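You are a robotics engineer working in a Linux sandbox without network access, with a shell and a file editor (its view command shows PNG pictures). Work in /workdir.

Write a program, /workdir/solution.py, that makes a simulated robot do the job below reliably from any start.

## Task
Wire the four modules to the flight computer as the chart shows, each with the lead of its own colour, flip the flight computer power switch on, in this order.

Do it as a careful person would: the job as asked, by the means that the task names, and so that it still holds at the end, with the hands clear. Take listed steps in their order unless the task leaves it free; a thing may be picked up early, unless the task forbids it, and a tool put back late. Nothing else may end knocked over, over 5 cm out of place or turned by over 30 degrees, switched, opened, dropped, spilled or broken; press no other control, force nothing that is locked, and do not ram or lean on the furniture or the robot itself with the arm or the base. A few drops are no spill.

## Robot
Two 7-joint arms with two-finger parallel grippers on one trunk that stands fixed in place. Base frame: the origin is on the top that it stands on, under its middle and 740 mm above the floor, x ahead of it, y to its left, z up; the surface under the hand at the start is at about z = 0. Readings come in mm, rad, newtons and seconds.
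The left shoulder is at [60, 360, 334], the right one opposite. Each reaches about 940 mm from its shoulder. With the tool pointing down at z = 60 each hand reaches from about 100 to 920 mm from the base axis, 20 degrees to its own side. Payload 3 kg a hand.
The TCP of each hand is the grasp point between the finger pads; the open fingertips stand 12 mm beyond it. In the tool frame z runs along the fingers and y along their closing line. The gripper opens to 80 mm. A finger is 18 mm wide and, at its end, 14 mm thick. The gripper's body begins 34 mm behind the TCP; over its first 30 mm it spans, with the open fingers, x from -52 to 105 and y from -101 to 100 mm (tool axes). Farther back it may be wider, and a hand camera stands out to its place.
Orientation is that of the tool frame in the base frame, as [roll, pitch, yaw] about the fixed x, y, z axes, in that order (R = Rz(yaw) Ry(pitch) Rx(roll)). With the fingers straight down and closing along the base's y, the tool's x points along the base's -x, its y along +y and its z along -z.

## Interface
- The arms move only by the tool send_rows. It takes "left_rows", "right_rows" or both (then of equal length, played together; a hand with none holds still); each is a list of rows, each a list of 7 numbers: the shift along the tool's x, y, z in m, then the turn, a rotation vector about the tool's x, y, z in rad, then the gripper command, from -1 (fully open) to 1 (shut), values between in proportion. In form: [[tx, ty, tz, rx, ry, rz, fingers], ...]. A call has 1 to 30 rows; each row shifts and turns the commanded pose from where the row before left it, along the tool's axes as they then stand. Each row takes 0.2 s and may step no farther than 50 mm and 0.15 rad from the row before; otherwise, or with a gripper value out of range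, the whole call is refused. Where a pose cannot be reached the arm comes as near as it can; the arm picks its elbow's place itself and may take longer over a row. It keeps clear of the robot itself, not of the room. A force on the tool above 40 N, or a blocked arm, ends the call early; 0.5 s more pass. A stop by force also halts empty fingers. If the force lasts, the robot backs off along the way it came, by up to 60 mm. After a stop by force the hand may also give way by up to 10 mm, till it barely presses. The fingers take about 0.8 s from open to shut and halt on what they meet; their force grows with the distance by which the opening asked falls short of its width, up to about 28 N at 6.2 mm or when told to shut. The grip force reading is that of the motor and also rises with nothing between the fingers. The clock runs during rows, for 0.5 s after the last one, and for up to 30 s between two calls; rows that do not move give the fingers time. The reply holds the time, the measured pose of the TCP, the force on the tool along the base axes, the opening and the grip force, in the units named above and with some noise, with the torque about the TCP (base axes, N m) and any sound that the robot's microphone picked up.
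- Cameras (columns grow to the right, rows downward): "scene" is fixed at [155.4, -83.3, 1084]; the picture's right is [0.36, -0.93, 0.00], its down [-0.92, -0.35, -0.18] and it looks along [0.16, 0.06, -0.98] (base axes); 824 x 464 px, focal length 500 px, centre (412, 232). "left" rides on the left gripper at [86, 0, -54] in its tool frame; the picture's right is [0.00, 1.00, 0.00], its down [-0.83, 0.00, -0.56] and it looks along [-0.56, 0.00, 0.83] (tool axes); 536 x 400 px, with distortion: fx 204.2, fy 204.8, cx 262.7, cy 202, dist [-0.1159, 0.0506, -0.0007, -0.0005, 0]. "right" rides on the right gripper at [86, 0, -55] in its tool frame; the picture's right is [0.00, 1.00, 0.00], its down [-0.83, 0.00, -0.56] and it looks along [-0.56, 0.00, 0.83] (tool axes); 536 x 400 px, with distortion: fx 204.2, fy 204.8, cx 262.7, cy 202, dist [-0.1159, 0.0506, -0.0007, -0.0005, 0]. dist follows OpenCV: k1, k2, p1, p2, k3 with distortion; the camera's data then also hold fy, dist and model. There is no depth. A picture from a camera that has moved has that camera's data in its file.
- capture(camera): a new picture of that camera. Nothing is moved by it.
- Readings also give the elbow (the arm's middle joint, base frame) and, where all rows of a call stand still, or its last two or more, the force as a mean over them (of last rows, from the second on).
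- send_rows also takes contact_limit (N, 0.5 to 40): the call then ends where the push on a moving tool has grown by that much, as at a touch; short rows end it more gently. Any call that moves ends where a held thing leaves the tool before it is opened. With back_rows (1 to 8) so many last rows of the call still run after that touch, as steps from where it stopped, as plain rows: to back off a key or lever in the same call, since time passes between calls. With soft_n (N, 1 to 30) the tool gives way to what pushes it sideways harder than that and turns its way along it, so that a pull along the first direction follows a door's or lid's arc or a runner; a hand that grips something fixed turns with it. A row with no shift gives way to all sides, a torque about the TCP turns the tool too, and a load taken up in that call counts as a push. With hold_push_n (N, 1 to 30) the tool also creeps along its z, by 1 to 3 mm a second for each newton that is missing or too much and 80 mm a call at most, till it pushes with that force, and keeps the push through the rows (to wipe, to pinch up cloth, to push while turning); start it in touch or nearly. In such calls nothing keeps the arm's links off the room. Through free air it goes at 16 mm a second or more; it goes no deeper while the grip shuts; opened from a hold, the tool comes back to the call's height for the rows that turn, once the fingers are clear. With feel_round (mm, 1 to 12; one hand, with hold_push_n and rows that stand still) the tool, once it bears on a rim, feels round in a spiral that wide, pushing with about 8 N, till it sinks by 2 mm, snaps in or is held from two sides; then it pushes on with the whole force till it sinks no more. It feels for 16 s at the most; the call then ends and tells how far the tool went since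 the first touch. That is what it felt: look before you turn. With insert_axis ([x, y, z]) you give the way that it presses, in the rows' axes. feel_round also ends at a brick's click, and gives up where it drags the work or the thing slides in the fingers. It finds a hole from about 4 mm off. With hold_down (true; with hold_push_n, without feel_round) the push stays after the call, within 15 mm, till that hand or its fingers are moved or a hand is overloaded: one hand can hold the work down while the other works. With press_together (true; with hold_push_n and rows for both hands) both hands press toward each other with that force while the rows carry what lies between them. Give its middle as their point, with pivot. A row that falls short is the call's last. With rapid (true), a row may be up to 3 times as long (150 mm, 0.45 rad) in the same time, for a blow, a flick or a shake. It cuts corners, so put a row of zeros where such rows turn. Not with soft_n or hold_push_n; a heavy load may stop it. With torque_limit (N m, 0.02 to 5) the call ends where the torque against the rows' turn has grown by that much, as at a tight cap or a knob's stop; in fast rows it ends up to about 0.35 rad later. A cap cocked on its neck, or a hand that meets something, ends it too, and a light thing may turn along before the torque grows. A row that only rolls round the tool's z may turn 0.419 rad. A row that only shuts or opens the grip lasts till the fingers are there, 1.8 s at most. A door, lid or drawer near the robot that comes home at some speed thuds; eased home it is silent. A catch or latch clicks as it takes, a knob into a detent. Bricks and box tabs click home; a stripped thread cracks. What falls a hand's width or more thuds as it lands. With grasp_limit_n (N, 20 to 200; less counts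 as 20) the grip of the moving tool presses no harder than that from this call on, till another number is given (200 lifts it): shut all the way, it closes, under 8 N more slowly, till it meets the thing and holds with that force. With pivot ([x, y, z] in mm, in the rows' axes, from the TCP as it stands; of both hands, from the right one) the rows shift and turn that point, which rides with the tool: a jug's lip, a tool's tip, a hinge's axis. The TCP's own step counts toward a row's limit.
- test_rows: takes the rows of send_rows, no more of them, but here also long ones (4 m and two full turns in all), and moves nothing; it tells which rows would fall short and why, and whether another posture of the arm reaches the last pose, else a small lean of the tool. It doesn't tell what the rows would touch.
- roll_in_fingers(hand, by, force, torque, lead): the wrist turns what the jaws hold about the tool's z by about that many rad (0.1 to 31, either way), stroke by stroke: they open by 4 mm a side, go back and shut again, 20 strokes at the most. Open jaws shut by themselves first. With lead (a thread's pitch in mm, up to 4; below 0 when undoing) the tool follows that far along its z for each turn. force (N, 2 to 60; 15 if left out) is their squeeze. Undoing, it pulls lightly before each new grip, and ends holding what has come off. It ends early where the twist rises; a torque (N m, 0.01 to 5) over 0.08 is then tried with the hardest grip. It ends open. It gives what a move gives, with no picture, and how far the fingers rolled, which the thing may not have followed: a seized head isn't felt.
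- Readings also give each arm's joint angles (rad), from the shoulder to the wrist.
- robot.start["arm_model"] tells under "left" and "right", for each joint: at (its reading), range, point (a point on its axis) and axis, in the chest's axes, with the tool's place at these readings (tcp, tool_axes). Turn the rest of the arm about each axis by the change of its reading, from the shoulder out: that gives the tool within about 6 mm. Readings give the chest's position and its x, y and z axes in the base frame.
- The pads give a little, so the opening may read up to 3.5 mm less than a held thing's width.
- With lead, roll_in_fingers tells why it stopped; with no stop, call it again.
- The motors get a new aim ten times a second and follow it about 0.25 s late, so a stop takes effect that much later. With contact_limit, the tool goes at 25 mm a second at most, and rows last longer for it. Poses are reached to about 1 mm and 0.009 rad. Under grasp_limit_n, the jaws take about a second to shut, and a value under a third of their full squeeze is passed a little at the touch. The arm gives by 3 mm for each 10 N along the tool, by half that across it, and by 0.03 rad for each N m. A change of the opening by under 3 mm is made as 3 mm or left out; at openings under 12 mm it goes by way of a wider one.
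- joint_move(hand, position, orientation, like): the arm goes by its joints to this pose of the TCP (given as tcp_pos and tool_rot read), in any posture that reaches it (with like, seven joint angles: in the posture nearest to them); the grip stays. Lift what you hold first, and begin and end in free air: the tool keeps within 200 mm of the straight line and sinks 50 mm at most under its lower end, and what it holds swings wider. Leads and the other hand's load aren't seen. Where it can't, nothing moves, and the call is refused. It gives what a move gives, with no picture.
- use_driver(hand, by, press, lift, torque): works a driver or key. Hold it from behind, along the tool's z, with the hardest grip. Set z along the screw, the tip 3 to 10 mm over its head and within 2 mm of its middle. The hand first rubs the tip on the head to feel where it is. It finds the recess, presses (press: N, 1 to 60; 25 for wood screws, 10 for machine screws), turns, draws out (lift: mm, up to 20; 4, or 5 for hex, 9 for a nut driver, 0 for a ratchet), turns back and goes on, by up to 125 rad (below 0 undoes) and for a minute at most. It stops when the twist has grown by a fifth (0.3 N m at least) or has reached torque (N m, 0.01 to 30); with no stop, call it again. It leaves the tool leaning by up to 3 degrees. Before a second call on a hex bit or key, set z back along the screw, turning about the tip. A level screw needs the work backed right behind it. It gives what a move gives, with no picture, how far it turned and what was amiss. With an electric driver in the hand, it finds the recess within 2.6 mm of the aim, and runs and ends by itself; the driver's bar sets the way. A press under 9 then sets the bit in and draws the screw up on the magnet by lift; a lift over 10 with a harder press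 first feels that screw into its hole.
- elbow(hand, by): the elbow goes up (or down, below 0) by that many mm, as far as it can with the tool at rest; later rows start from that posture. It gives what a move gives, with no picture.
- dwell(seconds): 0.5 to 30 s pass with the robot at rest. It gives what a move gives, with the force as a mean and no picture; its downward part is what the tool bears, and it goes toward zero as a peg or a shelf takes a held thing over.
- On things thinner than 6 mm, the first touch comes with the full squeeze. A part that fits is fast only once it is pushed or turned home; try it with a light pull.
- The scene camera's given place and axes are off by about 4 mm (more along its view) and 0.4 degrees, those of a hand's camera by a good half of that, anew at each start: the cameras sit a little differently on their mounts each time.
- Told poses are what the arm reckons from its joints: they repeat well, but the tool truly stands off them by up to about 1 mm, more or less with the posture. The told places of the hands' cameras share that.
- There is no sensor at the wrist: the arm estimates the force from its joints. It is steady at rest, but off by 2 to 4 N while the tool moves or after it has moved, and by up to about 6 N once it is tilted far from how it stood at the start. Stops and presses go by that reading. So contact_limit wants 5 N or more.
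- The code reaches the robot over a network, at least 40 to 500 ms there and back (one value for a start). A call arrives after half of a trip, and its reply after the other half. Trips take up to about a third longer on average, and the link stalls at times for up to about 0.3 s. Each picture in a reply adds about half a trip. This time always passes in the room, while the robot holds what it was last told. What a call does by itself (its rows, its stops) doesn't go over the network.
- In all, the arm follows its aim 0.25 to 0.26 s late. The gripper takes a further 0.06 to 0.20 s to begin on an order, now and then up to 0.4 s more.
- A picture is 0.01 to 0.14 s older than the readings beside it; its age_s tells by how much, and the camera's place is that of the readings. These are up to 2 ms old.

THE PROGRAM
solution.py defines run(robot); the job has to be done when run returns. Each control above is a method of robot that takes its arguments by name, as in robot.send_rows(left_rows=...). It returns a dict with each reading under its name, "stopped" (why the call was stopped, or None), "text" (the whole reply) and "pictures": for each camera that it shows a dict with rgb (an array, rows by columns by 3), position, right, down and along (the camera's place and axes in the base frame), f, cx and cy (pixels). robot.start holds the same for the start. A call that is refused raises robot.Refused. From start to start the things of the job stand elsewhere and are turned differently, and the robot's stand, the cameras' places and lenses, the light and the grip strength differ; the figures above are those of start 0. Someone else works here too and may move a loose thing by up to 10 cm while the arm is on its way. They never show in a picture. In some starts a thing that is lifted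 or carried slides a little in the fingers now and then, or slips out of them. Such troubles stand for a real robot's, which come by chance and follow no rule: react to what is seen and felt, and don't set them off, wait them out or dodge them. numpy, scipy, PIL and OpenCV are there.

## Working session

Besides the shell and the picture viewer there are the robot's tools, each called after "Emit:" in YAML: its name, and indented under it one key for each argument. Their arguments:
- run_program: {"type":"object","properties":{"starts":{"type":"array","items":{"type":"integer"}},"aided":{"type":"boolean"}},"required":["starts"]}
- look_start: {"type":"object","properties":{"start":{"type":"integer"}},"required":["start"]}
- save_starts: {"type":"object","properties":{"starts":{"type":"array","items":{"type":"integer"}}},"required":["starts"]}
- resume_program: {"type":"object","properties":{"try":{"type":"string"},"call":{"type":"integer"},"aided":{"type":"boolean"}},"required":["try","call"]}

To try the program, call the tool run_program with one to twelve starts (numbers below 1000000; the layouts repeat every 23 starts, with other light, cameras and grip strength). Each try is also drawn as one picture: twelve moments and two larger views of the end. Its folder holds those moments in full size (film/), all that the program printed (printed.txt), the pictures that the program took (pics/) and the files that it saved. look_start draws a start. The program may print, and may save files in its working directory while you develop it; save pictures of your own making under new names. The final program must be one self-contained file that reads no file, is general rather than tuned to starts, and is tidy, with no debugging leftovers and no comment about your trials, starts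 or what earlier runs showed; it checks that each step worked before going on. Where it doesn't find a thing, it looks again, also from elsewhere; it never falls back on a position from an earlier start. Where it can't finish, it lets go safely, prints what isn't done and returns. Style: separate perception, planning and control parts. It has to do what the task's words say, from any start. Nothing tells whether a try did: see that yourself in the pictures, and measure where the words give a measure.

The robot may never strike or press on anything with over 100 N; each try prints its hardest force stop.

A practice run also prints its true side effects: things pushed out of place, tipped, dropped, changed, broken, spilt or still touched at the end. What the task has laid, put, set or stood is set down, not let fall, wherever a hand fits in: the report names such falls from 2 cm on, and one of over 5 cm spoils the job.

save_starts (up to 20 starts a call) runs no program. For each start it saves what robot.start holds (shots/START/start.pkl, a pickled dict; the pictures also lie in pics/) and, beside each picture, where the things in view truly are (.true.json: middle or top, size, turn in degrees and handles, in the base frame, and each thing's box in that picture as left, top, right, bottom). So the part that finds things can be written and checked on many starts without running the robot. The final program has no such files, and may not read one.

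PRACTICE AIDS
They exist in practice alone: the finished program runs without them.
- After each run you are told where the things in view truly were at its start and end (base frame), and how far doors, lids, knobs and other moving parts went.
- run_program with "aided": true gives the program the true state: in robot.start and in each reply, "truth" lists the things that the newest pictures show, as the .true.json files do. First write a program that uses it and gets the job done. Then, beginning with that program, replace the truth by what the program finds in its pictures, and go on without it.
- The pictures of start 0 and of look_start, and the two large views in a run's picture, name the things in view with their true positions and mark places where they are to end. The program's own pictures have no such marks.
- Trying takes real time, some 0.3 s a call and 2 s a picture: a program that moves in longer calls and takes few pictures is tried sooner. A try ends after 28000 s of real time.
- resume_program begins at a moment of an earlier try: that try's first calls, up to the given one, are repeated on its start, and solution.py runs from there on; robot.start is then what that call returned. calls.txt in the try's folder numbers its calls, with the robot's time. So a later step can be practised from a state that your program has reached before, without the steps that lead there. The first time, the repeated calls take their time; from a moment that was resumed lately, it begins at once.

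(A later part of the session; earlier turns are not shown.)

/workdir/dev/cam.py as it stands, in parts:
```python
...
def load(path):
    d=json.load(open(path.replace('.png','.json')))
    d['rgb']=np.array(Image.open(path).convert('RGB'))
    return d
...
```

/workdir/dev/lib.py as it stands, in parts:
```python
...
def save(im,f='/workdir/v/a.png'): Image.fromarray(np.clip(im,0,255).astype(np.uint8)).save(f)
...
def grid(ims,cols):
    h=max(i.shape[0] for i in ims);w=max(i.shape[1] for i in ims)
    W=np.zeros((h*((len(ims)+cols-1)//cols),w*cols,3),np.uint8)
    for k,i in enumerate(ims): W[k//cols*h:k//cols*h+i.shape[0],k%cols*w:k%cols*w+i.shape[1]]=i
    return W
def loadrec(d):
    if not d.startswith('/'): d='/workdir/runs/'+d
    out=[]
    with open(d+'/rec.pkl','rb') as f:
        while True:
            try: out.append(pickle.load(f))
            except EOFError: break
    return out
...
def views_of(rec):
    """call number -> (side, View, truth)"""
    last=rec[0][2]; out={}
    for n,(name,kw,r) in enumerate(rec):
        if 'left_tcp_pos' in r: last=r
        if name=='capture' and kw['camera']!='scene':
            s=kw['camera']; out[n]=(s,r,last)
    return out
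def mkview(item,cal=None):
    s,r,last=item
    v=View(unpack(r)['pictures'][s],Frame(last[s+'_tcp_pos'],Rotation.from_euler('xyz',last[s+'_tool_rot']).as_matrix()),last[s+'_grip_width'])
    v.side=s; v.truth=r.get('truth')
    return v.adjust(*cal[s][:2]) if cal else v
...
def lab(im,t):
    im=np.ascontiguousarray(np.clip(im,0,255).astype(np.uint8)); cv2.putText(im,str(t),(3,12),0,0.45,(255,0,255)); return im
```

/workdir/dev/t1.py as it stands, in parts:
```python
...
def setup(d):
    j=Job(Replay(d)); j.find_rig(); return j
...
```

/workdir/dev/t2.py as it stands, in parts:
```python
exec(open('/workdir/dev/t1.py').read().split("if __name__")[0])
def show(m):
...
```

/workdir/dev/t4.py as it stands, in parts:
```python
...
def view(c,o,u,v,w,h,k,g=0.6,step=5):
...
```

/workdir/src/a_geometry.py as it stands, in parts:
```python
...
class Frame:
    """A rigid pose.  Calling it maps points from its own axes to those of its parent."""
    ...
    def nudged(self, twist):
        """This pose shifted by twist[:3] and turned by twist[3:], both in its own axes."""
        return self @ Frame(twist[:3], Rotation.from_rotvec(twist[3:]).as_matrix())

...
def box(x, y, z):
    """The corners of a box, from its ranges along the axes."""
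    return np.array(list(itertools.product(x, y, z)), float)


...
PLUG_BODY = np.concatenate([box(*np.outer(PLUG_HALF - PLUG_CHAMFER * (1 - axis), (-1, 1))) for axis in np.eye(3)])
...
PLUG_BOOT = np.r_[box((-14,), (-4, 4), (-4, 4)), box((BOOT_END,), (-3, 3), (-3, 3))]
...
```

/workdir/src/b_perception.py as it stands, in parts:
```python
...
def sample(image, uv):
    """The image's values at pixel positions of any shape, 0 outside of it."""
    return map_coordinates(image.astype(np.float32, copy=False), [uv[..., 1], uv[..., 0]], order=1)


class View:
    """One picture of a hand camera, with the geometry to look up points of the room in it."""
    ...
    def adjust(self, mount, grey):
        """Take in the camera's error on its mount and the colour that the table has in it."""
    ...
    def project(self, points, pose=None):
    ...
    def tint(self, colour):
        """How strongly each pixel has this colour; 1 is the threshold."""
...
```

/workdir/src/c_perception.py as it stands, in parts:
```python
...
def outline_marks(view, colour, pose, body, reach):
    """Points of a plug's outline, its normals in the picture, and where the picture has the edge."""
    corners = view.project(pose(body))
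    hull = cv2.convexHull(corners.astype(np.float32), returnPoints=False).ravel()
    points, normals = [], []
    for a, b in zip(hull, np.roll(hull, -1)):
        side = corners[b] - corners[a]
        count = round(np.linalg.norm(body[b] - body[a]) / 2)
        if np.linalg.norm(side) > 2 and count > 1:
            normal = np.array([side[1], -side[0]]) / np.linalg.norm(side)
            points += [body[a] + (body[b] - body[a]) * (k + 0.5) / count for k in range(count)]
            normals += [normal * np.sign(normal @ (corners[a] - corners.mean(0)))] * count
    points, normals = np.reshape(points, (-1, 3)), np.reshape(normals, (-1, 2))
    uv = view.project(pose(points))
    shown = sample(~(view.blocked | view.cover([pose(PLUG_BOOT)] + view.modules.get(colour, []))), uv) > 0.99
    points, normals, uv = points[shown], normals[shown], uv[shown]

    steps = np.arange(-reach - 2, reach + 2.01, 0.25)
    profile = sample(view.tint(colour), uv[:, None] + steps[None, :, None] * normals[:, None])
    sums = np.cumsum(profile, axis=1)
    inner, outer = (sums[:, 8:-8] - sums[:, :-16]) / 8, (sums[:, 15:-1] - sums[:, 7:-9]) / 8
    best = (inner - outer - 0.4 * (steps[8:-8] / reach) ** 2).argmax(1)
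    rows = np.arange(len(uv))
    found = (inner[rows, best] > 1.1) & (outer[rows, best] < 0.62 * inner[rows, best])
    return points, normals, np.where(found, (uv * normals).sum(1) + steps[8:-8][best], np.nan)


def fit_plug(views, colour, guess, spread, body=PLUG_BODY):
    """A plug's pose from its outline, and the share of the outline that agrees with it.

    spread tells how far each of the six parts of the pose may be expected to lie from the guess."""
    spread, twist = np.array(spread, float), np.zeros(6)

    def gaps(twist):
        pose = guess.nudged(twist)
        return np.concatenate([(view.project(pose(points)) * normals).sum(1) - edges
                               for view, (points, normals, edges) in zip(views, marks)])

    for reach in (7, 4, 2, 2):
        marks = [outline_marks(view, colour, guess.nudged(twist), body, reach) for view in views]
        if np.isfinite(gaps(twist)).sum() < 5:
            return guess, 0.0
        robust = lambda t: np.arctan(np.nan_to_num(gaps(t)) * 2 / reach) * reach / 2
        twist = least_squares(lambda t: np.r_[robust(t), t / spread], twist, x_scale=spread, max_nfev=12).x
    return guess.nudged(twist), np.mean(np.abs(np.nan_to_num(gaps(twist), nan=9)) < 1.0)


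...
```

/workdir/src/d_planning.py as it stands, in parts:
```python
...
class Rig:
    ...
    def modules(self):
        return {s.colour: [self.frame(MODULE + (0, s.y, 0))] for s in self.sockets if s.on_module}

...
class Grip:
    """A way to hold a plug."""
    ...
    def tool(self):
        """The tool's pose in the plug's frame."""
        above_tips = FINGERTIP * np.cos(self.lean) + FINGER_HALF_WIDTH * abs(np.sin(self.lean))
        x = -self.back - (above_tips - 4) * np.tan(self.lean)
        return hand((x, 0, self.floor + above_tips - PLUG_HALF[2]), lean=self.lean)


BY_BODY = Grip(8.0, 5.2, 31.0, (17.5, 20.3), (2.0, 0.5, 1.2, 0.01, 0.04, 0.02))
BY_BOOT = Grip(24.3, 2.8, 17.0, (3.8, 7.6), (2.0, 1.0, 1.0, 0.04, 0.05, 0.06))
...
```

```bash
cd /workdir && cat > dev/t5.py <<'E'
exec(open('/workdir/dev/lib.py').read())
def P(r,s): return Frame(r[s+'_tcp_pos'],Rotation.from_euler('xyz',r[s+'_tool_rot']).as_matrix())
def play(f,rows):
    for r in rows: f=f.nudged(np.r_[np.array(r[:3])*1000,r[3:6]])
    return f
E1=[]
for d in sys.argv[1:]:
    rec=loadrec(d); last=rec[0][2]; aim={s:P(last,s) for s in('left','right')}
    for n,(name,kw,r) in enumerate(rec):
        if n==0 or 'left_tcp_pos' not in r or name=='capture': continue
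        for s in aim:
            if s+'_rows' in kw and name=='send_rows':
                l=P(last,s)
                a=play(l,kw[s+'_rows']); b=play(Frame(l.p,aim[s].R),kw[s+'_rows']); m=P(r,s); c=play(Frame(aim[s].p,aim[s].R),kw[s+'_rows'])
                L=np.linalg.norm(m.p-l.p)
                if r['stopped'] or 'out of reach' in r['text'] or 'hold_push_n' in kw: aim[s]=m; continue
                rot=lambda f:Rotation.from_matrix(f.R.T@m.R).magnitude()*1000
                E1.append((L,np.linalg.norm(a.p-m.p),np.linalg.norm(b.p-m.p),np.linalg.norm(c.p-m.p),rot(a),rot(b),np.linalg.norm(aim[s].p-l.p),Rotation.from_matrix(l.R.T@aim[s].R).magnitude()*1000,n,s=='left')); aim[s]=a
            elif kw.get('hand')==s: aim[s]=P(r,s)
        last=r
E=np.array(E1)
for lo,hi in((0,3),(3,30),(30,100),(100,300),(300,2000)):
    e=E[(E[:,0]>=lo)&(E[:,0]<hi)]
    print(lo,hi,len(e),*[np.percentile(e[:,k],[50,90,100]) for k in (1,2,3,4,5)])
print(E[(E[:,0]>300)][:50])
E
python3 dev/t5.py 018_start0 018_start1; grep -o "every row.*" -m3 -a runs/018_start0/calls.txt | head -3; python3 - <<'E'
import pickle
f=open('/workdir/runs/018_start0/rec.pkl','rb')
for i in range(8):
    n,k,r=pickle.load(f)
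print(r['text'])
E
```

```text
0 3 177 [0.41 1.11 1.6 ] [0.41 1.1  1.6 ] [0.83 2.36 7.89] [ 3.42  8.36 13.  ] [ 5.34  9.92 15.76]
3 30 99 [0.71 1.36 7.88] [0.73 1.4  7.87] [0.9 4.5 8.1] [ 4.61  7.78 15.76] [ 6.34 10.48 23.03]
30 100 127 [0.73 1.37 7.12] [0.77 1.37 7.12] [1.   5.61 7.13] [ 4.98  9.17 19.1 ] [ 4.94 10.64 19.44]
100 300 63 [0.88 1.51 2.3 ] [0.86 1.59 3.73] [1.03 2.65 6.16] [ 6.94 10.53 14.98] [ 7.07 10.55 14.02]
300 2000 266 [1.8  3.49 6.95] [1.59 3.27 7.14] [1.26 2.89 4.78] [ 8.16 12.31 18.17] [ 6.52 10.57 18.56]
[[381.18   0.71   0.7    0.37   9.16   7.23   0.55   4.31   6.     1.  ]
 [380.37   1.71   0.69   1.37  12.64  10.1    1.37   7.91   6.     0.  ]
 [502.8    3.39   1.8    1.09  12.82   6.32   0.71   9.16   7.     1.  ]
 [371.48   2.34   2.91   1.72   7.5    7.15   1.88   4.15  21.     1.  ]
 [584.54   2.14   1.5    1.49   5.41   5.95   2.34   7.5   23.     1.  ]
 [498.55   1.22   0.71   0.87   9.31   8.29   0.37   2.8   24.     0.  ]
 [354.31   1.62   2.26   2.55   1.7    7.36   0.48   6.22  38.     0.  ]
 [371.06   3.78   2.48   2.85   7.15   6.5    0.46   6.9   39.     1.  ]
 [371.11   0.57   0.31   1.56   6.29   7.76   1.62   1.7   39.     0.  ]
 [348.26   2.06   1.55   1.78  11.42   4.55   1.05  10.36  45.     1.  ]
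 [348.73   1.31   2.26   3.07   7.13   7.92   0.99   5.24  45.     0.  ]
 [798.48   3.97   4.06   3.07   5.37  10.86   1.31   7.13  47.     0.  ]
 [508.07   0.14   1.94   1.96   5.71  10.84   0.7    5.81  64.     0.  ]
 [369.87   1.45   1.16   1.07   9.24   6.22   0.14   3.17  65.     1.  ]
 [372.11   1.63   0.82   0.69   9.39   4.47   0.14   5.71  65.     0.  ]
 [369.83   1.8    1.16   0.8    7.68   2.49   1.45   9.24  68.     1.  ]
 [373.     2.46   1.65   1.15   4.15   7.75   1.63   9.39  68.     0.  ]
 [858.5    2.47   4.02   1.81   4.83   5.82   2.46   4.15  70.     0.  ]
 [460.33   1.15   3.47   3.56   8.15   7.95   0.22   9.36  80.     0.  ]
 [405.63   0.88   0.25   0.34   4.41   6.14   0.24   1.89  96.     0.  ]
 [370.15   1.76   1.13   1.39   6.21   2.51   0.59   6.48  97.     1.  ]
 [372.51   2.59   1.31   1.09   8.2    3.8    0.88   4.41  97.     0.  ]
 [347.82   1.7    1.58   1.59   9.82   2.9    0.67   7.3  103.     1.  ]
 [348.29   2.13   0.42   1.23   7.35   5.54   0.94  12.86 103.     0.  ]
 [824.76   2.21   2.49   1.28   4.8    6.89   1.7    9.82 105.     1.  ]
 [319.93   1.2    1.2    1.24   5.82   5.82   0.22   0.   112.     1.  ]
 [507.47   1.57   3.27   2.75   8.96  16.54   0.73   9.7  121.     1.  ]
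 [370.31   4.47   1.7    0.76  15.67   9.65   1.57   8.96 122.     1.  ]
 [371.29   1.1    1.55   1.25   8.09   7.3    0.32   5.49 122.     0.  ]
 [371.69   2.63   3.76   1.12  11.77  12.7    4.47  15.67 125.     1.  ]
 [371.05   3.65   1.52   0.72  10.13   3.23   1.1    8.09 125.     0.  ]
 [854.24   2.92   6.05   3.56  10.77   3.12   2.63  11.77 127.     1.  ]
 [455.67   2.92   2.14   2.11   6.27  10.07   0.36   8.95 137.     1.  ]
 [407.78   2.7    0.75   1.13   8.16   2.86   1.41   7.59 145.     1.  ]
 [372.93   0.77   3.06   1.19  10.03   2.96   2.7    8.16 146.     1.  ]
 [371.73   1.29   0.85   0.85   7.24   4.58   0.23   3.75 146.     0.  ]
 [372.71   3.73   0.91   0.57  10.9    5.66   0.77  10.03 149.     1.  ]
 [371.36   1.9    2.07   1.04  10.69   6.42   1.29   7.24 149.     0.  ]
 [413.13   2.22   3.74   0.95   8.55   5.5    3.73  10.9  150.     1.  ]
 [403.81   1.98   2.15   3.06   6.18  11.06   1.21  10.78 154.     1.  ]
 [513.48   3.35   3.3    2.02   9.22  10.11   1.98   6.18 155.     1.  ]
 [506.15   2.75   1.44   2.02  14.06  12.07   0.86   6.24 159.     1.  ]
 [463.19   0.21   1.57   1.68   6.64   4.04   0.6    4.41 161.     0.  ]
 [430.74   0.68   2.45   2.11  10.34  14.24   0.59   6.19 164.     0.  ]
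 [371.61   2.17   2.01   2.14   6.62   6.58   0.23   6.61 165.     1.  ]
 [371.5    2.11   0.28   0.79  12.81   7.24   0.68  10.34 165.     0.  ]
 [372.01   1.3    1.27   1.06   8.5    3.37   2.17   6.62 168.     1.  ]
 [371.23   2.36   2.01   0.73   9.31   7.38   2.11  12.81 168.     0.  ]
 [513.4    2.66   1.91   0.7    9.75   3.38   1.3    8.5  169.     1.  ]
 [506.5    1.56   1.86   1.31   2.13   2.44   0.6    1.16 173.     1.  ]]
time_s: 12.5
left_tcp_pos: [424.5, 88.6, 146.9]
left_tool_rot: [3.13, -0.003, -3.137]
left_ft_force: [0.6, 1.1, 0.5]
left_wrist_torque: [-0.04, 0.3, 0.1]
left_grip_width: 80.0
left_gripper_force: 0.0
left_joint angles: [0.267, 0.07, 0.368, 2.545, -0.066, 0.543, 0.696]
left_elbow: [148.0, 304.9, 644.0]
right_tcp_pos: [340.1, -560.7, 298.4]
right_tool_rot: [3.137, 0.001, -3.138]
right_ft_force: [1.0, -1.5, -0.3]
right_wrist_torque: [0.11, 0.11, -0.09]
right_grip_width: 80.0
right_gripper_force: 0.1
right_joint angles: [-0.253, -0.642, -0.363, 2.733, -0.246, 1.035, -0.424]
right_elbow: [-71.0, -356.0, 633.0]
left joints allow a turn about the tool's z of: [4.363, -1.396]
chest position: [-0.0, 0.2, 334.0]
chest axes: [[1.0, -0.0001, 0.0], [0.0001, 1.0, 0.0], [0.0, 0.0, 1.0]]
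```

```bash
cd /workdir && ls shots/0 shots/0/pics && python3 - <<'E'
exec(open('/workdir/dev/lib.py').read())
ims=[]
for s in range(23):
    im=np.array(Image.open(glob.glob(f'/workdir/shots/{s}/pics/*scene.png')[0]).convert('RGB'))
    M=cv2.getRotationMatrix2D((412,232),-21,1.0)
    im=cv2.warpAffine(im,M,(824,464),flags=cv2.INTER_CUBIC)[130:320,130:570]
    ims.append(lab(im,s))
save(grid(ims,4))
E
```

```text
shots/0:
pics
start.pkl

shots/0/pics:
000_left.json
000_left.png
000_left.true.json
000_right.json
000_right.png
000_right.true.json
000_scene.json
000_scene.png
000_scene.true.json
```

View /workdir/v/a.png

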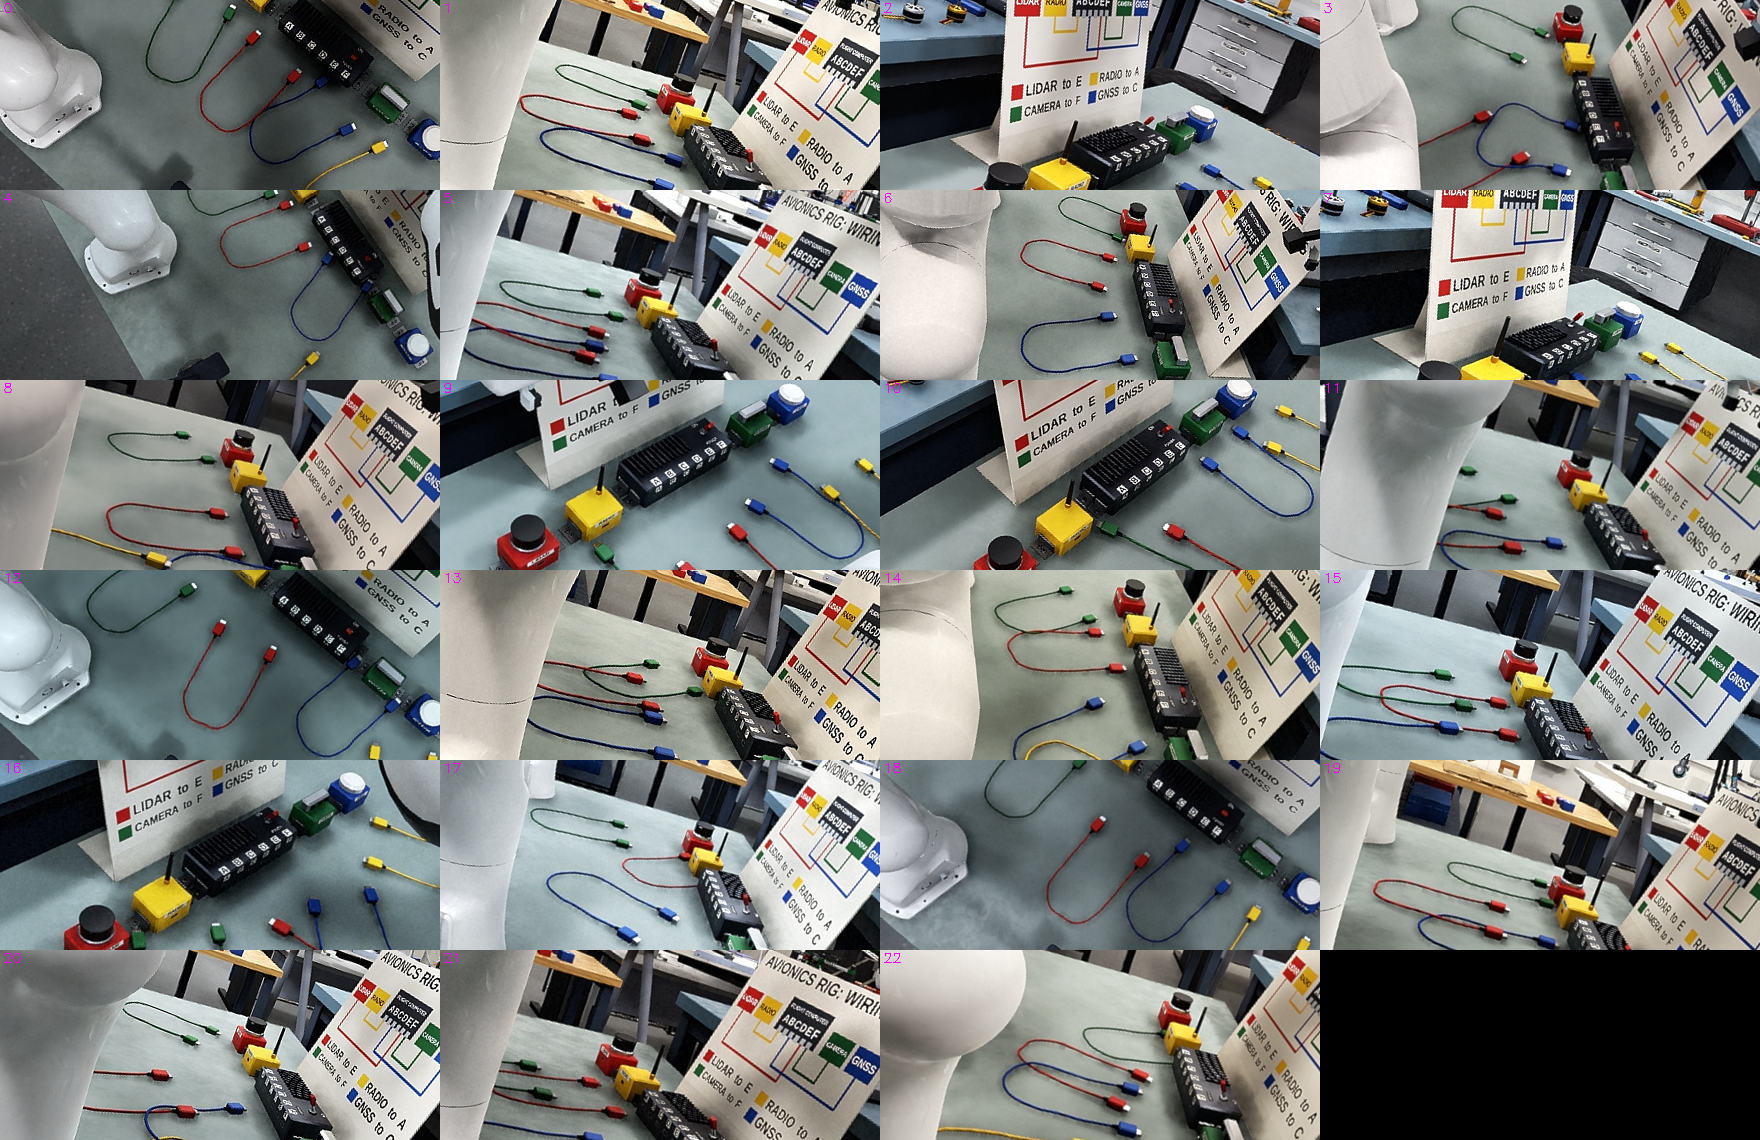

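```bash
cd /workdir && cat dev/t1.py; grep -h "held" runs/018_start*/log.txt | awk '{print $(NF-1)}' | sort -n | tr '\n' ' '; for s in 3 4 5 6 7; do grep -H "held.* 0\.[0-3][0-9]* [0-9.]*$" runs/018_start$s/log.txt; done
```

```text
exec(open('/workdir/dev/lib.py').read())
import time
def setup(d):
    j=Job(Replay(d)); j.find_rig(); return j
def state(j,truth):
    for s in j.rig.sockets:
        p=(j.rig.frame@s.seat).p
        s.filled=any(t['name']=='plug' and np.linalg.norm(np.array(t['centre'])-p)<5 for t in truth)
if __name__=='__main__':
  for d in ('017_start3','017_start5','017_start0'):
    j=setup(d); rec=j.robot.rec; W=views_of(rec); cal={a.side:(a.mount,a.grey) for a in j.arms.values()}
    pairs=[n for n in W if n+1 in W and n>38 and abs(W[n][2]['left_tcp_pos'][2]-230)<3]
    for n in pairs[::3]:
        vs=[mkview(W[n],cal),mkview(W[n+1],cal)]
        for v in vs: v.modules=j.rig.modules()
        state(j,vs[0].truth+vs[1].truth)
        out=[]
        for s in j.rig.sockets:
            got=[]
            note=lambda *a: got.append(a)
            r=sits_at(vs,s.colour,j.rig.frame@s.seat)
            if s.filled or r or (got and got[0][4]>0.2): out.append(f"{s.name[4:8]}:{int(s.filled)}{int(r)} "+(f"{got[0][3].round(1)} {got[0][4]:.2f}" if got else 'unseen'))
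        print(d,n,' | '.join(out))
0.0 0.0 0.0 0.0 0.0 measured measured measured move.start, move.start, 0.33 0.5 0.5 0.55 0.58 0.62 0.62 0.64 0.64 0.64 0.67 0.71 0.73 0.73 0.75 0.82 0.82 0.82 0.83 0.83 0.9 0.91 0.91 0.91 0.91 0.92 0.92 0.92 0.92 1.0 1.0 1.0 1.0 1.0 1.0 1.0 1.0 1.0 1.0 1.0 1.0 1.0 1.0 1.0 1.0 1.0 1.0 1.0 1.0 1.0 1.0 1.0 1.0 1.0 1.0 1.0 1.0 1.0 1.0 1.0 1.0 1.0 1.0 runs/018_start3/log.txt:#98 held [0. 0. 0.] [0. 0. 0.] 0.0 19.3
runs/018_start4/log.txt:#106 held [0. 0. 0.] [0. 0. 0.] 0.0 19.2
runs/018_start5/log.txt:#207 held [0. 0. 0.] [0. 0. 0.] 0.0 19.2
runs/018_start5/log.txt:#276 held [ 0.36 -0.   -0.19] [ 0.04  0.81 -0.16] 0.33 19.2
runs/018_start6/log.txt:#225 held [0. 0. 0.] [0. 0. 0.] 0.0 19.0
runs/018_start7/log.txt:#69 held [0. 0. 0.] [0. 0. 0.] 0.0 19.2
```

```bash
cd /workdir && cat > dev/t6.py <<'E'
__name__='x'
exec(open('/workdir/dev/t1.py').read())
import re,os
def held_cases(d):
    """(view, colour, grip) for each in-hand look"""
    j=setup(d); rec=j.robot.rec; W=views_of(rec); cal={a.side:(a.mount,a.grey) for a in j.arms.values()}
    out=[]
    for l in open(f'/workdir/runs/{d}/log.txt'):
        w=l.split()
        if len(w)>2 and w[1]=='MOVE':
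            col=w[2]
            if 'drag' not in l: grip=replace(BY_BODY if float(w[-2])<10 else BY_BOOT,lean=float(w[-1]))
        if len(w)>2 and w[1]=='held':
            n=int(w[0][1:]); v=mkview(W[n],cal); v.modules=j.rig.modules(); out.append((d,n,v,col,grip,float(w[-2])))
    return out
if 'pkl' in sys.argv:
    C=[c for s in range(8) for c in held_cases(f'018_start{s}')]
    pickle.dump([(d,n,v.__dict__,col,grip.__dict__,q) for d,n,v,col,grip,q in C],open('/workdir/dev/held.pkl','wb'))
E
cat > dev/t7.py <<'E'
exec(open('/workdir/dev/t6.py').read())
C=[c for s in (3,4,5,6,7) for c in held_cases(f'018_start{s}')]
ims=[]
for d,n,v,col,grip,q in C:
    if q>0.6: continue
    pose=v.tool@grip.tool.inv
    uv=v.project(pose.p); l,t=int(uv[0]-45),int(uv[1]-45)
    im=cv2.resize(v.rgb[t:t+90,l:l+90],None,fx=3,fy=3,interpolation=cv2.INTER_CUBIC); ti=cv2.resize(v.tint(col)[t:t+90,l:l+90],None,fx=3,fy=3,interpolation=cv2.INTER_NEAREST)
    ti=np.repeat(ti[...,None]*100,3,2).copy()
    pts,nr,ed=outline_marks(v,col,pose,PLUG_BODY,7)
    for p,e in zip(v.project(pose(pts)),ed):
        cv2.circle(ti,tuple(((p-(l,t)+0.5)*3).astype(int).tolist()),1,(0,255,0) if np.isfinite(e) else (255,0,0),-1)
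    ims+=[lab(im,f'{d[4:]} {n} {q} l{grip.lean}'),np.clip(ti,0,255)]
save(grid(ims,6))
E
python3 dev/t7.py
```

```text
(no output)
```

View /workdir/v/a.png

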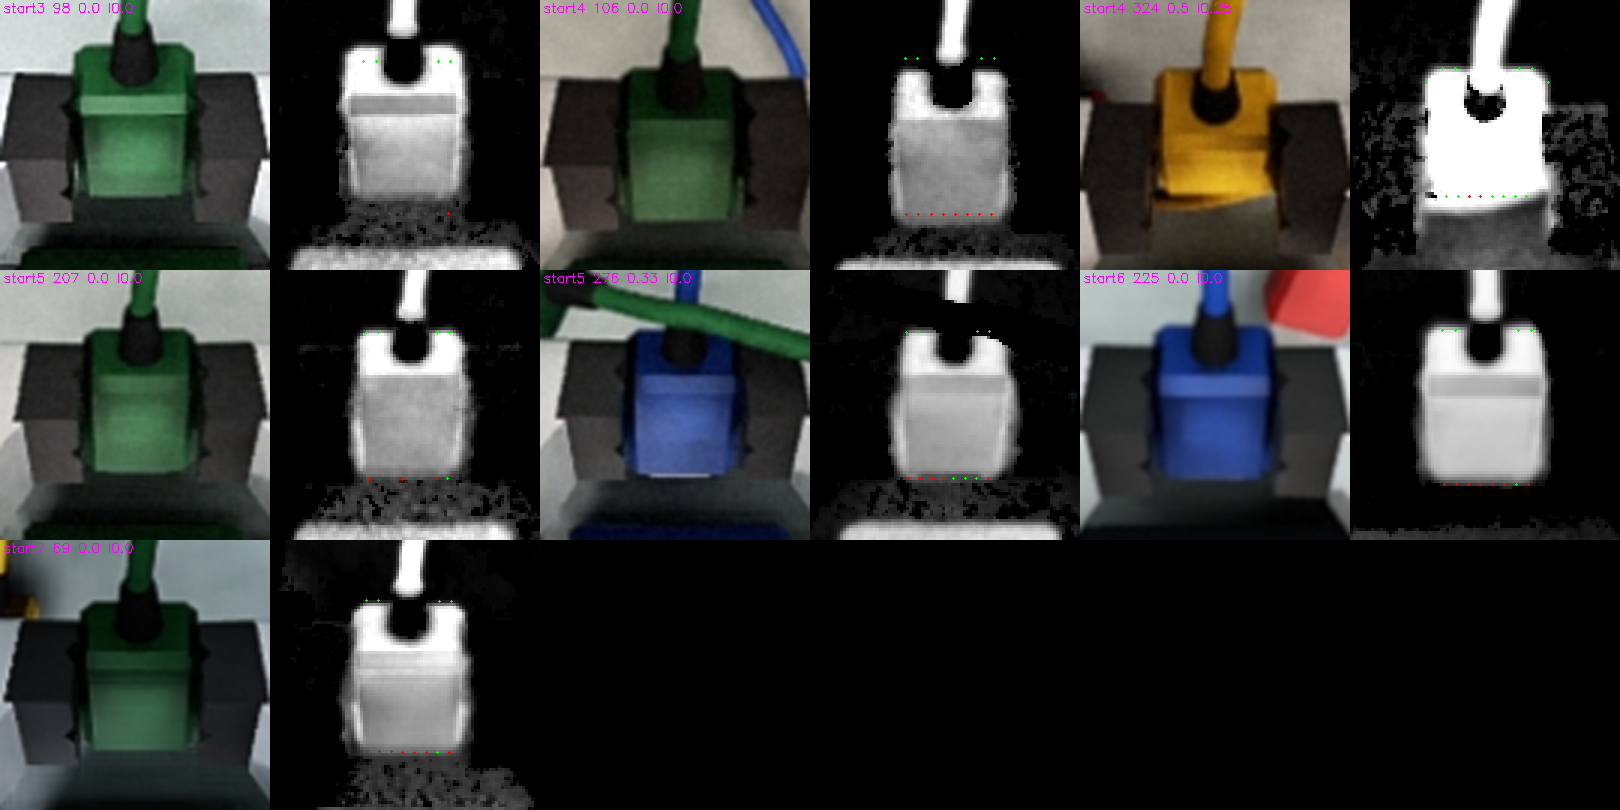

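```bash
cd /workdir && python3 dev/t6.py pkl; cat > dev/t8.py <<'E'
exec(open('/workdir/dev/lib.py').read())
__name__='x'
exec(open('/workdir/dev/t6.py').read())
C=[c for s in range(8) for c in held_cases(f'018_start{s}')]
print(C[0][2].truth[:12])
out=[]
for d,n,v,col,grip,q in C:
    out.append((d,n,dict(rgb=v.rgb.astype(np.uint8),told=(v.told.p,v.told.R),focal=v.focal,centre=v.centre,distortion=v.distortion,tool=(v.tool.p,v.tool.R),opening=v.opening,modules=v.modules,pose=(v.pose.p,v.pose.R),grey=(v.rgb/v.image)[50,50],truth=v.truth),col,grip.__dict__,q))
pickle.dump(out,open('/workdir/dev/held.pkl','wb'))
E
python3 dev/t8.py | cut -c1-1500
```

```text
[{'name': 'data lead', 'centre': [273.0, 69.0, 4.0], 'corners': [[217.0, 117.0, 2.0], [209.0, 28.0, 3.0], [372.0, 3.0, 7.0], [377.0, 128.0, 7.0]], 'top_z': 7.0}, {'name': 'plug', 'centre': [398.0, 128.0, 7.0], 'size': [20.0, 14.0, 47.0], 'yaw': -92.0, 'tilt': 90, 'foot_top_z': [0.0, 14.0]}, {'name': 'plug', 'centre': [393.0, 2.0, 7.0], 'size': [20.0, 14.0, 47.0], 'yaw': -90.0, 'tilt': 90, 'foot_top_z': [0.0, 14.0]}, {'name': 'data lead', 'centre': [262.0, -246.0, 3.0], 'corners': [[226.0, -179.0, 2.0], [191.0, -255.0, 2.0], [330.0, -343.0, 7.0], [379.0, -230.0, 7.0]], 'top_z': 7.0}, {'name': 'plug', 'centre': [399.0, -238.0, 7.0], 'size': [20.0, 14.0, 47.0], 'yaw': -114.0, 'tilt': 90, 'foot_top_z': [0.0, 14.0]}, {'name': 'plug', 'centre': [349.0, -352.0, 7.0], 'size': [20.0, 14.0, 47.0], 'yaw': -114.0, 'tilt': 90, 'foot_top_z': [0.0, 14.0]}, {'name': 'data lead', 'centre': [286.0, 80.0, 21.0], 'corners': [[354.0, 265.0, 7.0], [290.0, -57.0, 51.0], [340.0, -80.0, 52.0], [354.0, 265.0, 7.0]], 'top_z': 55.0}, {'name': 'plug', 'centre': [364.0, 284.0, 7.0], 'size': [20.0, 14.0, 47.0], 'yaw': -26.0, 'tilt': 90, 'foot_top_z':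 [0.0, 14.0]}, {'name': 'plug', 'centre': [360.0, -79.0, 44.0], 'size': [20.0, 14.0, 47.0], 'yaw': -90.0, 'tilt': 70, 'foot_top_z': [30.0, 59.0]}, {'name': 'data lead', 'centre': [290.0, -62.0, 3.0], 'corners': [[258.0, 2.0, 2.0], [217.0, -81.0, 2.0], [362.0, -152.0, 7.0], [406.0, -46.0, 7.0]], 'top_z': 7.0}, {'name': 'plug', 'centre': [427.0, -52.0, 7.0], 'sizTraceback (most recent call last):
  File "/workdir/dev/t6.py", line 18, in <module>
    pickle.dump([(d,n,v.__dict__,col,grip.__dict__,q) for d,n,v,col,grip,q in C],open('/workdir/dev/held.pkl','wb'))
    ~~~~~~~~~~~^^^^^^^^^^^^^^^^^^^^^^^^^^^^^^^^^^^^^^^^^^^^^^^^^^^^^^^^^^^^^^^^^^^^^^^^^^^^^^^^^^^^^^^^^^^^^^^^^^^^^
_pickle.PicklingError: Can't pickle <class 'x.Frame'>: import of module 'x' failed
/workdir/dev/t8.py:8: RuntimeWarning: invalid value encountered in divide
  out.append((d,n,dict(rgb=v.rgb.astype(np.uint8),told=(v.told.p,v.told.R),focal=v.focal,centre=v.centre,distortion=v.distortion,tool=(v.tool.p,v.tool.R),opening=v.opening,modules=v.modules,pose=(v.pose.p,v.pose.R),grey=(v.rgb/v.image)[50,50],truth=v.truth),col,grip.__dict__,q))
```

```bash
cd /workdir && cat > dev/t9.py <<'E'
exec(open('/workdir/dev/lib.py').read())
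def load():
    C=[]
    for d,n,D,col,g,q in pickle.load(open('/workdir/dev/held.pkl','rb')):
        v=View.__new__(View); v.rgb=D['rgb'].astype(np.float32); v.told=Frame(*D['pose']); v.tool=Frame(*D['tool'])
        for k in('focal','centre','distortion','opening','modules','truth'): setattr(v,k,D[k])
        if not np.isfinite(D['grey']).all(): continue
        v.adjust(np.zeros(6),D['grey']); C.append((d,n,v,col,Grip(**g),q))
    return C
def evaluate(C,verbose=False):
    R=[]
    for d,n,v,col,grip,q in C:
        guess=v.tool@grip.tool.inv
        pose,qq=fit_plug([v],col,guess,grip.play)
        T=min((t for t in v.truth if t['name']=='plug'),key=lambda t:np.linalg.norm(t['centre']-guess.p))
        tilt=np.degrees(np.arccos(abs(pose.R[2,0]))); t0=np.degrees(np.arccos(abs(guess.R[2,0])))
        R.append(np.r_[pose.p-T['centre'],tilt-T['tilt'],guess.p-T['centre'],t0-T['tilt'],qq,grip.back>10])
        if verbose: print(d,n,col,grip.lean,R[-1])
    R=np.array(R)
    for b in(0,1):
        r=R[R[:,-1]==b]; print(len(r),'mean',r[:,:8].mean(0),'sd',r[:,:8].std(0),'q',np.percentile(r[:,8],[0,5,25,50]))
if __name__=='__main__': evaluate(load(),len(sys.argv)>1)
E
python3 dev/t9.py
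python3 - <<'E'
import re
p='/workdir/src/c_perception.py'; s=open(p).read()
old=s[s.index("    steps = np.arange(-reach - 2"):s.index("def fit_plug")]
new='''    steps = np.arange(-reach, reach + 0.01, 0.25)
    places = uv[:, None] + steps[None, :, None] * normals[:, None]

    def beside(*offsets):
        return np.mean([sample(view.tint(colour), places + offset * normals[:, None]) for offset in offsets], axis=0)

    falls = beside(-0.4, -1.0, -1.6) - beside(0.4, 1.0, 1.6)
    inner, outer = beside(-1.5, -2.5), beside(2.0, 3.0)
    falls = np.where((inner > 1.1) & (outer < 0.55 * inner), falls - 0.4 * (steps / reach) ** 2, -np.inf)
    found = falls.max(1, initial=0) > 0.2
    return points, normals, np.where(found, (uv * normals).sum(1) + steps[falls.argmax(1)], np.nan)


'''
open(p,'w').write(s.replace(old,new))
E
python3 dev/t9.py v
```

```text
62 mean [ 1.06 -0.05 -0.44  0.71  0.62 -0.05 -0.35  1.24] sd [1.17 0.47 1.37 5.97 1.13 0.47 1.49 5.74] q [0.   0.   0.68 0.91]
6 mean [ 1.25  0.32  0.21  0.63  0.3   0.24 -0.19 -0.13] sd [1.22 0.95 0.51 0.57 1.01 0.75 0.59 0.35] q [0.92 0.94 1.   1.  ]
018_start0 55 green 0.14 [ 1.12 -1.2   0.67 -1.34  0.18 -1.2   0.98  0.12  0.73  0.  ]
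018_start0 81 green 0.0 [ 0.99 -1.01 -0.4  -2.73  1.49 -1.15  1.1   0.43  0.77  0.  ]
018_start0 86 green 0.0 [ 0.86 -0.98 -0.52 -2.9   1.13 -0.98  0.92  0.6   0.83  0.  ]
018_start0 113 yellow 0.14 [ 2.35 -0.53  0.48  1.7   1.79 -0.53 -0.08  0.58  1.    0.  ]
018_start0 138 yellow 0.28 [ 1.38  0.53  0.19  0.81  0.21  0.53 -0.29  0.15  1.    0.  ]
018_start0 218 blue 0.0 [ 1.03 -0.71  0.6  -0.43  0.78 -0.71  0.9   0.37  0.91  0.  ]
018_start0 263 blue 0.0 [ 0.71 -0.16 -0.1  -1.2  -1.41 -0.28  0.1   0.43  0.92  0.  ]
018_start0 291 red 0.28 [ 1.84  0.01 -0.5  -0.6   0.6   0.02 -0.64 -0.16  1.    0.  ]
018_start0 365 red 0.0 [ 1.65 -0.82 -0.61  0.69  0.3  -0.59 -1.11 -0.29  1.    1.  ]
018_start1 75 green 0.14 [ 0.65 -0.   -1.11 -1.91  0.42  0.   -0.41  0.29  1.    0.  ]
018_start1 104 green 0.0 [-0.25 -0.73 -0.81 -3.21  0.88 -0.74  0.5  -0.63  0.91  0.  ]
018_start1 179 yellow 0.0 [-1.06  0.01 -0.02 -0.68 -1.85  0.02 -0.07 -0.29  1.    0.  ]
018_start1 235 yellow 0.28 [-1.06  0.04 -0.45 -1.25 -1.44  0.05 -0.25 -0.33  1.    0.  ]
018_start1 262 blue 0.14 [ 0.07  0.89 -0.78 -1.19  0.59  0.97  0.18  0.18  1.    0.  ]
018_start1 312 blue 0.0 [-0.23 -0.72  0.23 -1.56 -0.17 -0.72  0.72 -0.4   1.    0.  ]
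018_start1 339 red 0.0 [-0.81 -0.55  0.31  0.12 -1.75 -0.55  0.01 -0.52  1.    1.  ]
018_start1 436 red 0.28 [-0.63 -0.43 -0.95 -1.93 -0.99 -0.43 -0.39  0.15  1.    0.  ]
018_start2 62 green 0.14 [ 2.2   0.17 -0.48 -2.09  1.06  0.17 -0.19 -0.54  1.    0.  ]
018_start2 143 green 0.0 [ 2.18 -0.37  0.35 -2.07  1.07 -0.37  0.84 -0.17  1.    0.  ]
018_start2 172 yellow 0.0 [ 0.79  0.46 -0.13 -0.1  -0.47  0.45 -0.58 -0.4   1.    0.  ]
018_start2 275 yellow 0.28 [ 0.65  0.15  1.61  2.39 -0.35  0.16  0.62  0.27  0.92  0.  ]
018_start2 305 blue 0.0 [ 0.96  0.17 -0.28 -1.08  0.24  0.17  0.08  0.2   0.9   0.  ]
018_start2 383 blue 0.0 [ 2.56 -0.22  0.68 -0.23  1.67 -0.22  0.69  0.31  1.    0.  ]
018_start2 412 red 0.0 [ 1.92  1.02  0.7   0.49  1.32  0.95  0.32 -0.23  1.    1.  ]
018_start2 439 red 0.28 [ 1.61  0.03 -0.64 -1.57  0.35  0.03 -0.68 -0.73  1.    0.  ]
018_start3 53 green 0.14 [-0.23 -0.   -0.58 -1.63 -0.08 -0.   -0.07 -0.31  1.    0.  ]
018_start3 98 green 0.0 [ 0.14 -0.83 -0.99  0.14  2.57 -0.57 -0.11  0.31  1.    0.  ]
018_start3 130 green 0.14 [ 0.16  0.35 -0.63 -1.34  0.83  0.35 -0.2  -0.65  1.    0.  ]
018_start3 197 yellow 0.14 [-1.73 -0.12  1.6  -2.6  -2.51 -0.12  0.22 -5.42  1.    0.  ]
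018_start3 224 yellow 0.28 [ 1.36 -0.22  0.21 -0.81  1.02 -0.22  0.24 -0.44  1.    0.  ]
018_start3 272 blue 0.0 [ 2.11 -0.46 -0.5  -0.17  2.23 -0.46 -0.33  0.14  1.    0.  ]
018_start3 315 blue 0.0 [-0.3   0.2   0.22 -1.27  0.3   0.2   0.71 -0.52  1.    0.  ]
018_start3 323 blue 0.0 [-0.83  0.09  0.57 -1.07  0.13  0.09  1.12 -0.4   1.    0.  ]
018_start3 350 red 0.28 [ 1.53  0.58 -0.26 -1.24  1.06  0.57  0.12  0.33  1.    0.  ]
018_start3 402 blue 0.14 [ 2.87 -0.53 -0.74  0.73  2.66 -0.52 -0.89  0.46  1.    0.  ]
018_start3 485 red 0.0 [ 0.27 -0.14  0.12  0.04  0.49 -0.14  0.19  0.2   1.    1.  ]
018_start4 54 green 0.14 [ 2.19  0.09 -0.79 -0.53  1.33  0.1  -0.7   0.35  1.    0.  ]
018_start4 106 green 0.0 [ 1.78 -0.22 -0.1  -1.06 -0.47 -0.23 -0.48 -0.4   1.    0.  ]
018_start4 138 green 0.0 [ 2.51 -0.37 -3.07 12.3   2.49 -0.18 -2.9  12.43  0.69  0.  ]
018_start4 146 green 0.0 [ 3.37  0.25 -3.7  10.09  2.61  0.55 -3.74 10.03  0.77  0.  ]
018_start4 209 green 0.0 [ 0.32  0.04 -6.26 30.1  -1.07  0.03 -6.88 29.6   0.73  0.  ]
018_start4 217 green 0.0 [ 0.61 -0.09 -6.33 31.99 -0.25 -0.23 -7.27 30.71  0.75  0.  ]
018_start4 276 yellow 0.0 [ 0.66  0.05  0.77  0.19 -0.2   0.06  0.21 -0.52  1.    0.  ]
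018_start4 324 yellow 0.28 [ 1.13 -0.03  1.31  3.76  1.28 -0.03  0.03  0.38  0.75  0.  ]
018_start4 370 blue 0.0 [ 2.27  0.38 -0.93 -0.16  1.9   0.38 -1.19 -0.52  1.    0.  ]
018_start4 438 blue 0.0 [ 2.7   0.19 -1.08  0.62  2.81  0.19 -1.09  0.54  1.    0.  ]
018_start4 465 red 0.0 [ 1.45  1.96  0.9   0.65  0.18  1.41  0.35 -0.4   1.    1.  ]
018_start5 91 yellow 0.28 [-0.84  0.02  0.58 -1.29 -1.28  0.02  0.74 -0.44  1.    0.  ]
018_start5 118 yellow 0.28 [ 1.23  0.54  0.25 -0.67  0.26  0.27  0.45 -0.33  1.    0.  ]
018_start5 156 green 0.14 [ 1.07 -0.68 -0.65 -0.76  1.25 -0.68 -0.2   0.4   1.    0.  ]
018_start5 207 green 0.0 [ 0.02  0.39  0.36 -0.83  0.15  0.4   0.63 -0.29  1.    0.  ]
018_start5 276 blue 0.0 [ 0.33 -0.88 -0.4  -3.25  0.06 -0.88  0.34 -1.23  0.75  0.  ]
018_start5 302 blue 0.14 [-0.02 -0.4  -0.39 -0.75  0.06 -0.4  -0.29 -0.54  1.    0.  ]
018_start5 351 blue 0.0 [ 2.06  0.4  -0.29 -0.94  1.6   0.51  0.11  0.48  1.    0.  ]
018_start5 379 red 0.28 [ 2.25  0.25 -0.78 -0.32  0.56  0.03 -0.95 -0.33  1.    0.  ]
018_start6 72 yellow 0.0 [ 1.71 -0.22  0.73 -0.14  1.1  -0.21  0.41 -0.52  1.    0.  ]
018_start6 122 yellow 0.28 [-0.19  0.26 -0.01 -0.39 -0.31  0.49 -0.27 -0.56  0.71  0.  ]
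018_start6 169 green 0.14 [ 1.19  0.55 -0.33 -1.79  1.12  0.55  0.39  0.29  1.    0.  ]
018_start6 194 green 0.28 [ 1.95  0.46 -0.56 -1.45  0.92  0.46 -0.16  0.56  0.82  0.  ]
018_start6 225 blue 0.0 [ 1.53  0.82 -0.43  0.75  2.18  0.82 -0.65 -0.12  1.    0.  ]
018_start6 251 blue 0.0 [ 0.21 -0.43  0.07 -0.68  0.89 -0.44  0.3  -0.57  1.    0.  ]
018_start6 307 blue 0.0 [ 3.04  0.32 -1.06 -1.39  1.3   0.33 -0.69  0.48  0.91  0.  ]
018_start6 484 red 0.0 [ 3.    0.37 -0.19  1.79  1.25  0.34 -0.89  0.48  0.92  1.  ]
018_start7 69 green 0.0 [ 1.57 -0.25 -0.59 -0.32  0.94 -0.25 -0.52  0.2   1.    0.  ]
018_start7 99 green 0.0 [ 4.   -0.21 -2.    2.87  1.75 -0.2  -1.87  4.71  1.    0.  ]
018_start7 222 yellow 0.0 [ 0.99  0.08  0.47 -0.38  0.6   0.08  0.31 -0.52  1.    0.  ]
018_start7 248 yellow 0.28 [ 1.89  0.72 -0.38 -1.01 -0.14  0.71 -1.18 -1.67  1.    0.  ]
018_start7 315 blue 0.0 [1.93 0.03 0.6  0.27 0.73 0.03 0.42 0.6  1.   0.  ]
62 mean [ 1.08 -0.06 -0.46  0.68  0.62 -0.05 -0.35  1.24] sd [1.18 0.46 1.38 6.07 1.13 0.47 1.49 5.74] q [0.69 0.73 0.92 1.  ]
6 mean [ 1.25  0.31  0.21  0.63  0.3   0.24 -0.19 -0.13] sd [1.22 0.95 0.51 0.57 1.01 0.75 0.59 0.35] q [0.92 0.94 1.   1.  ]
```

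```bash
cd /workdir && cat > dev/t7.py <<'E'
__name__='x'
exec(open('/workdir/dev/t9.py').read())
ims=[]
want={('018_start4',138),('018_start4',209),('018_start3',197),('018_start7',99),('018_start0',81),('018_start3',98),('018_start4',106),('018_start6',484),('018_start0',291),('018_start1',262)}
for d,n,v,col,grip,q in load():
    if (d,n) not in want: continue
    pose=v.tool@grip.tool.inv
    uv=v.project(pose.p); l,t=int(uv[0]-40),int(uv[1]-55)
    im=np.ascontiguousarray(cv2.resize(255*(v.rgb[t:t+100,l:l+80]/255)**0.7,None,fx=4,fy=4,interpolation=cv2.INTER_CUBIC))
    for p in v.project(pose(np.r_[PLUG_BODY,PLUG_BOOT,box((23,),(-5.5,5.5),(-2.5,2.5))])):
        cv2.circle(im,tuple(((p-(l,t)+0.5)*4).astype(int).tolist()),1,(255,0,255),-1)
    ims+=[lab(im,f'{d[4:]} {n} {q} l{grip.lean}')]
save(grid(ims,5))
E
python3 dev/t7.py
```

```text
(no output)
```

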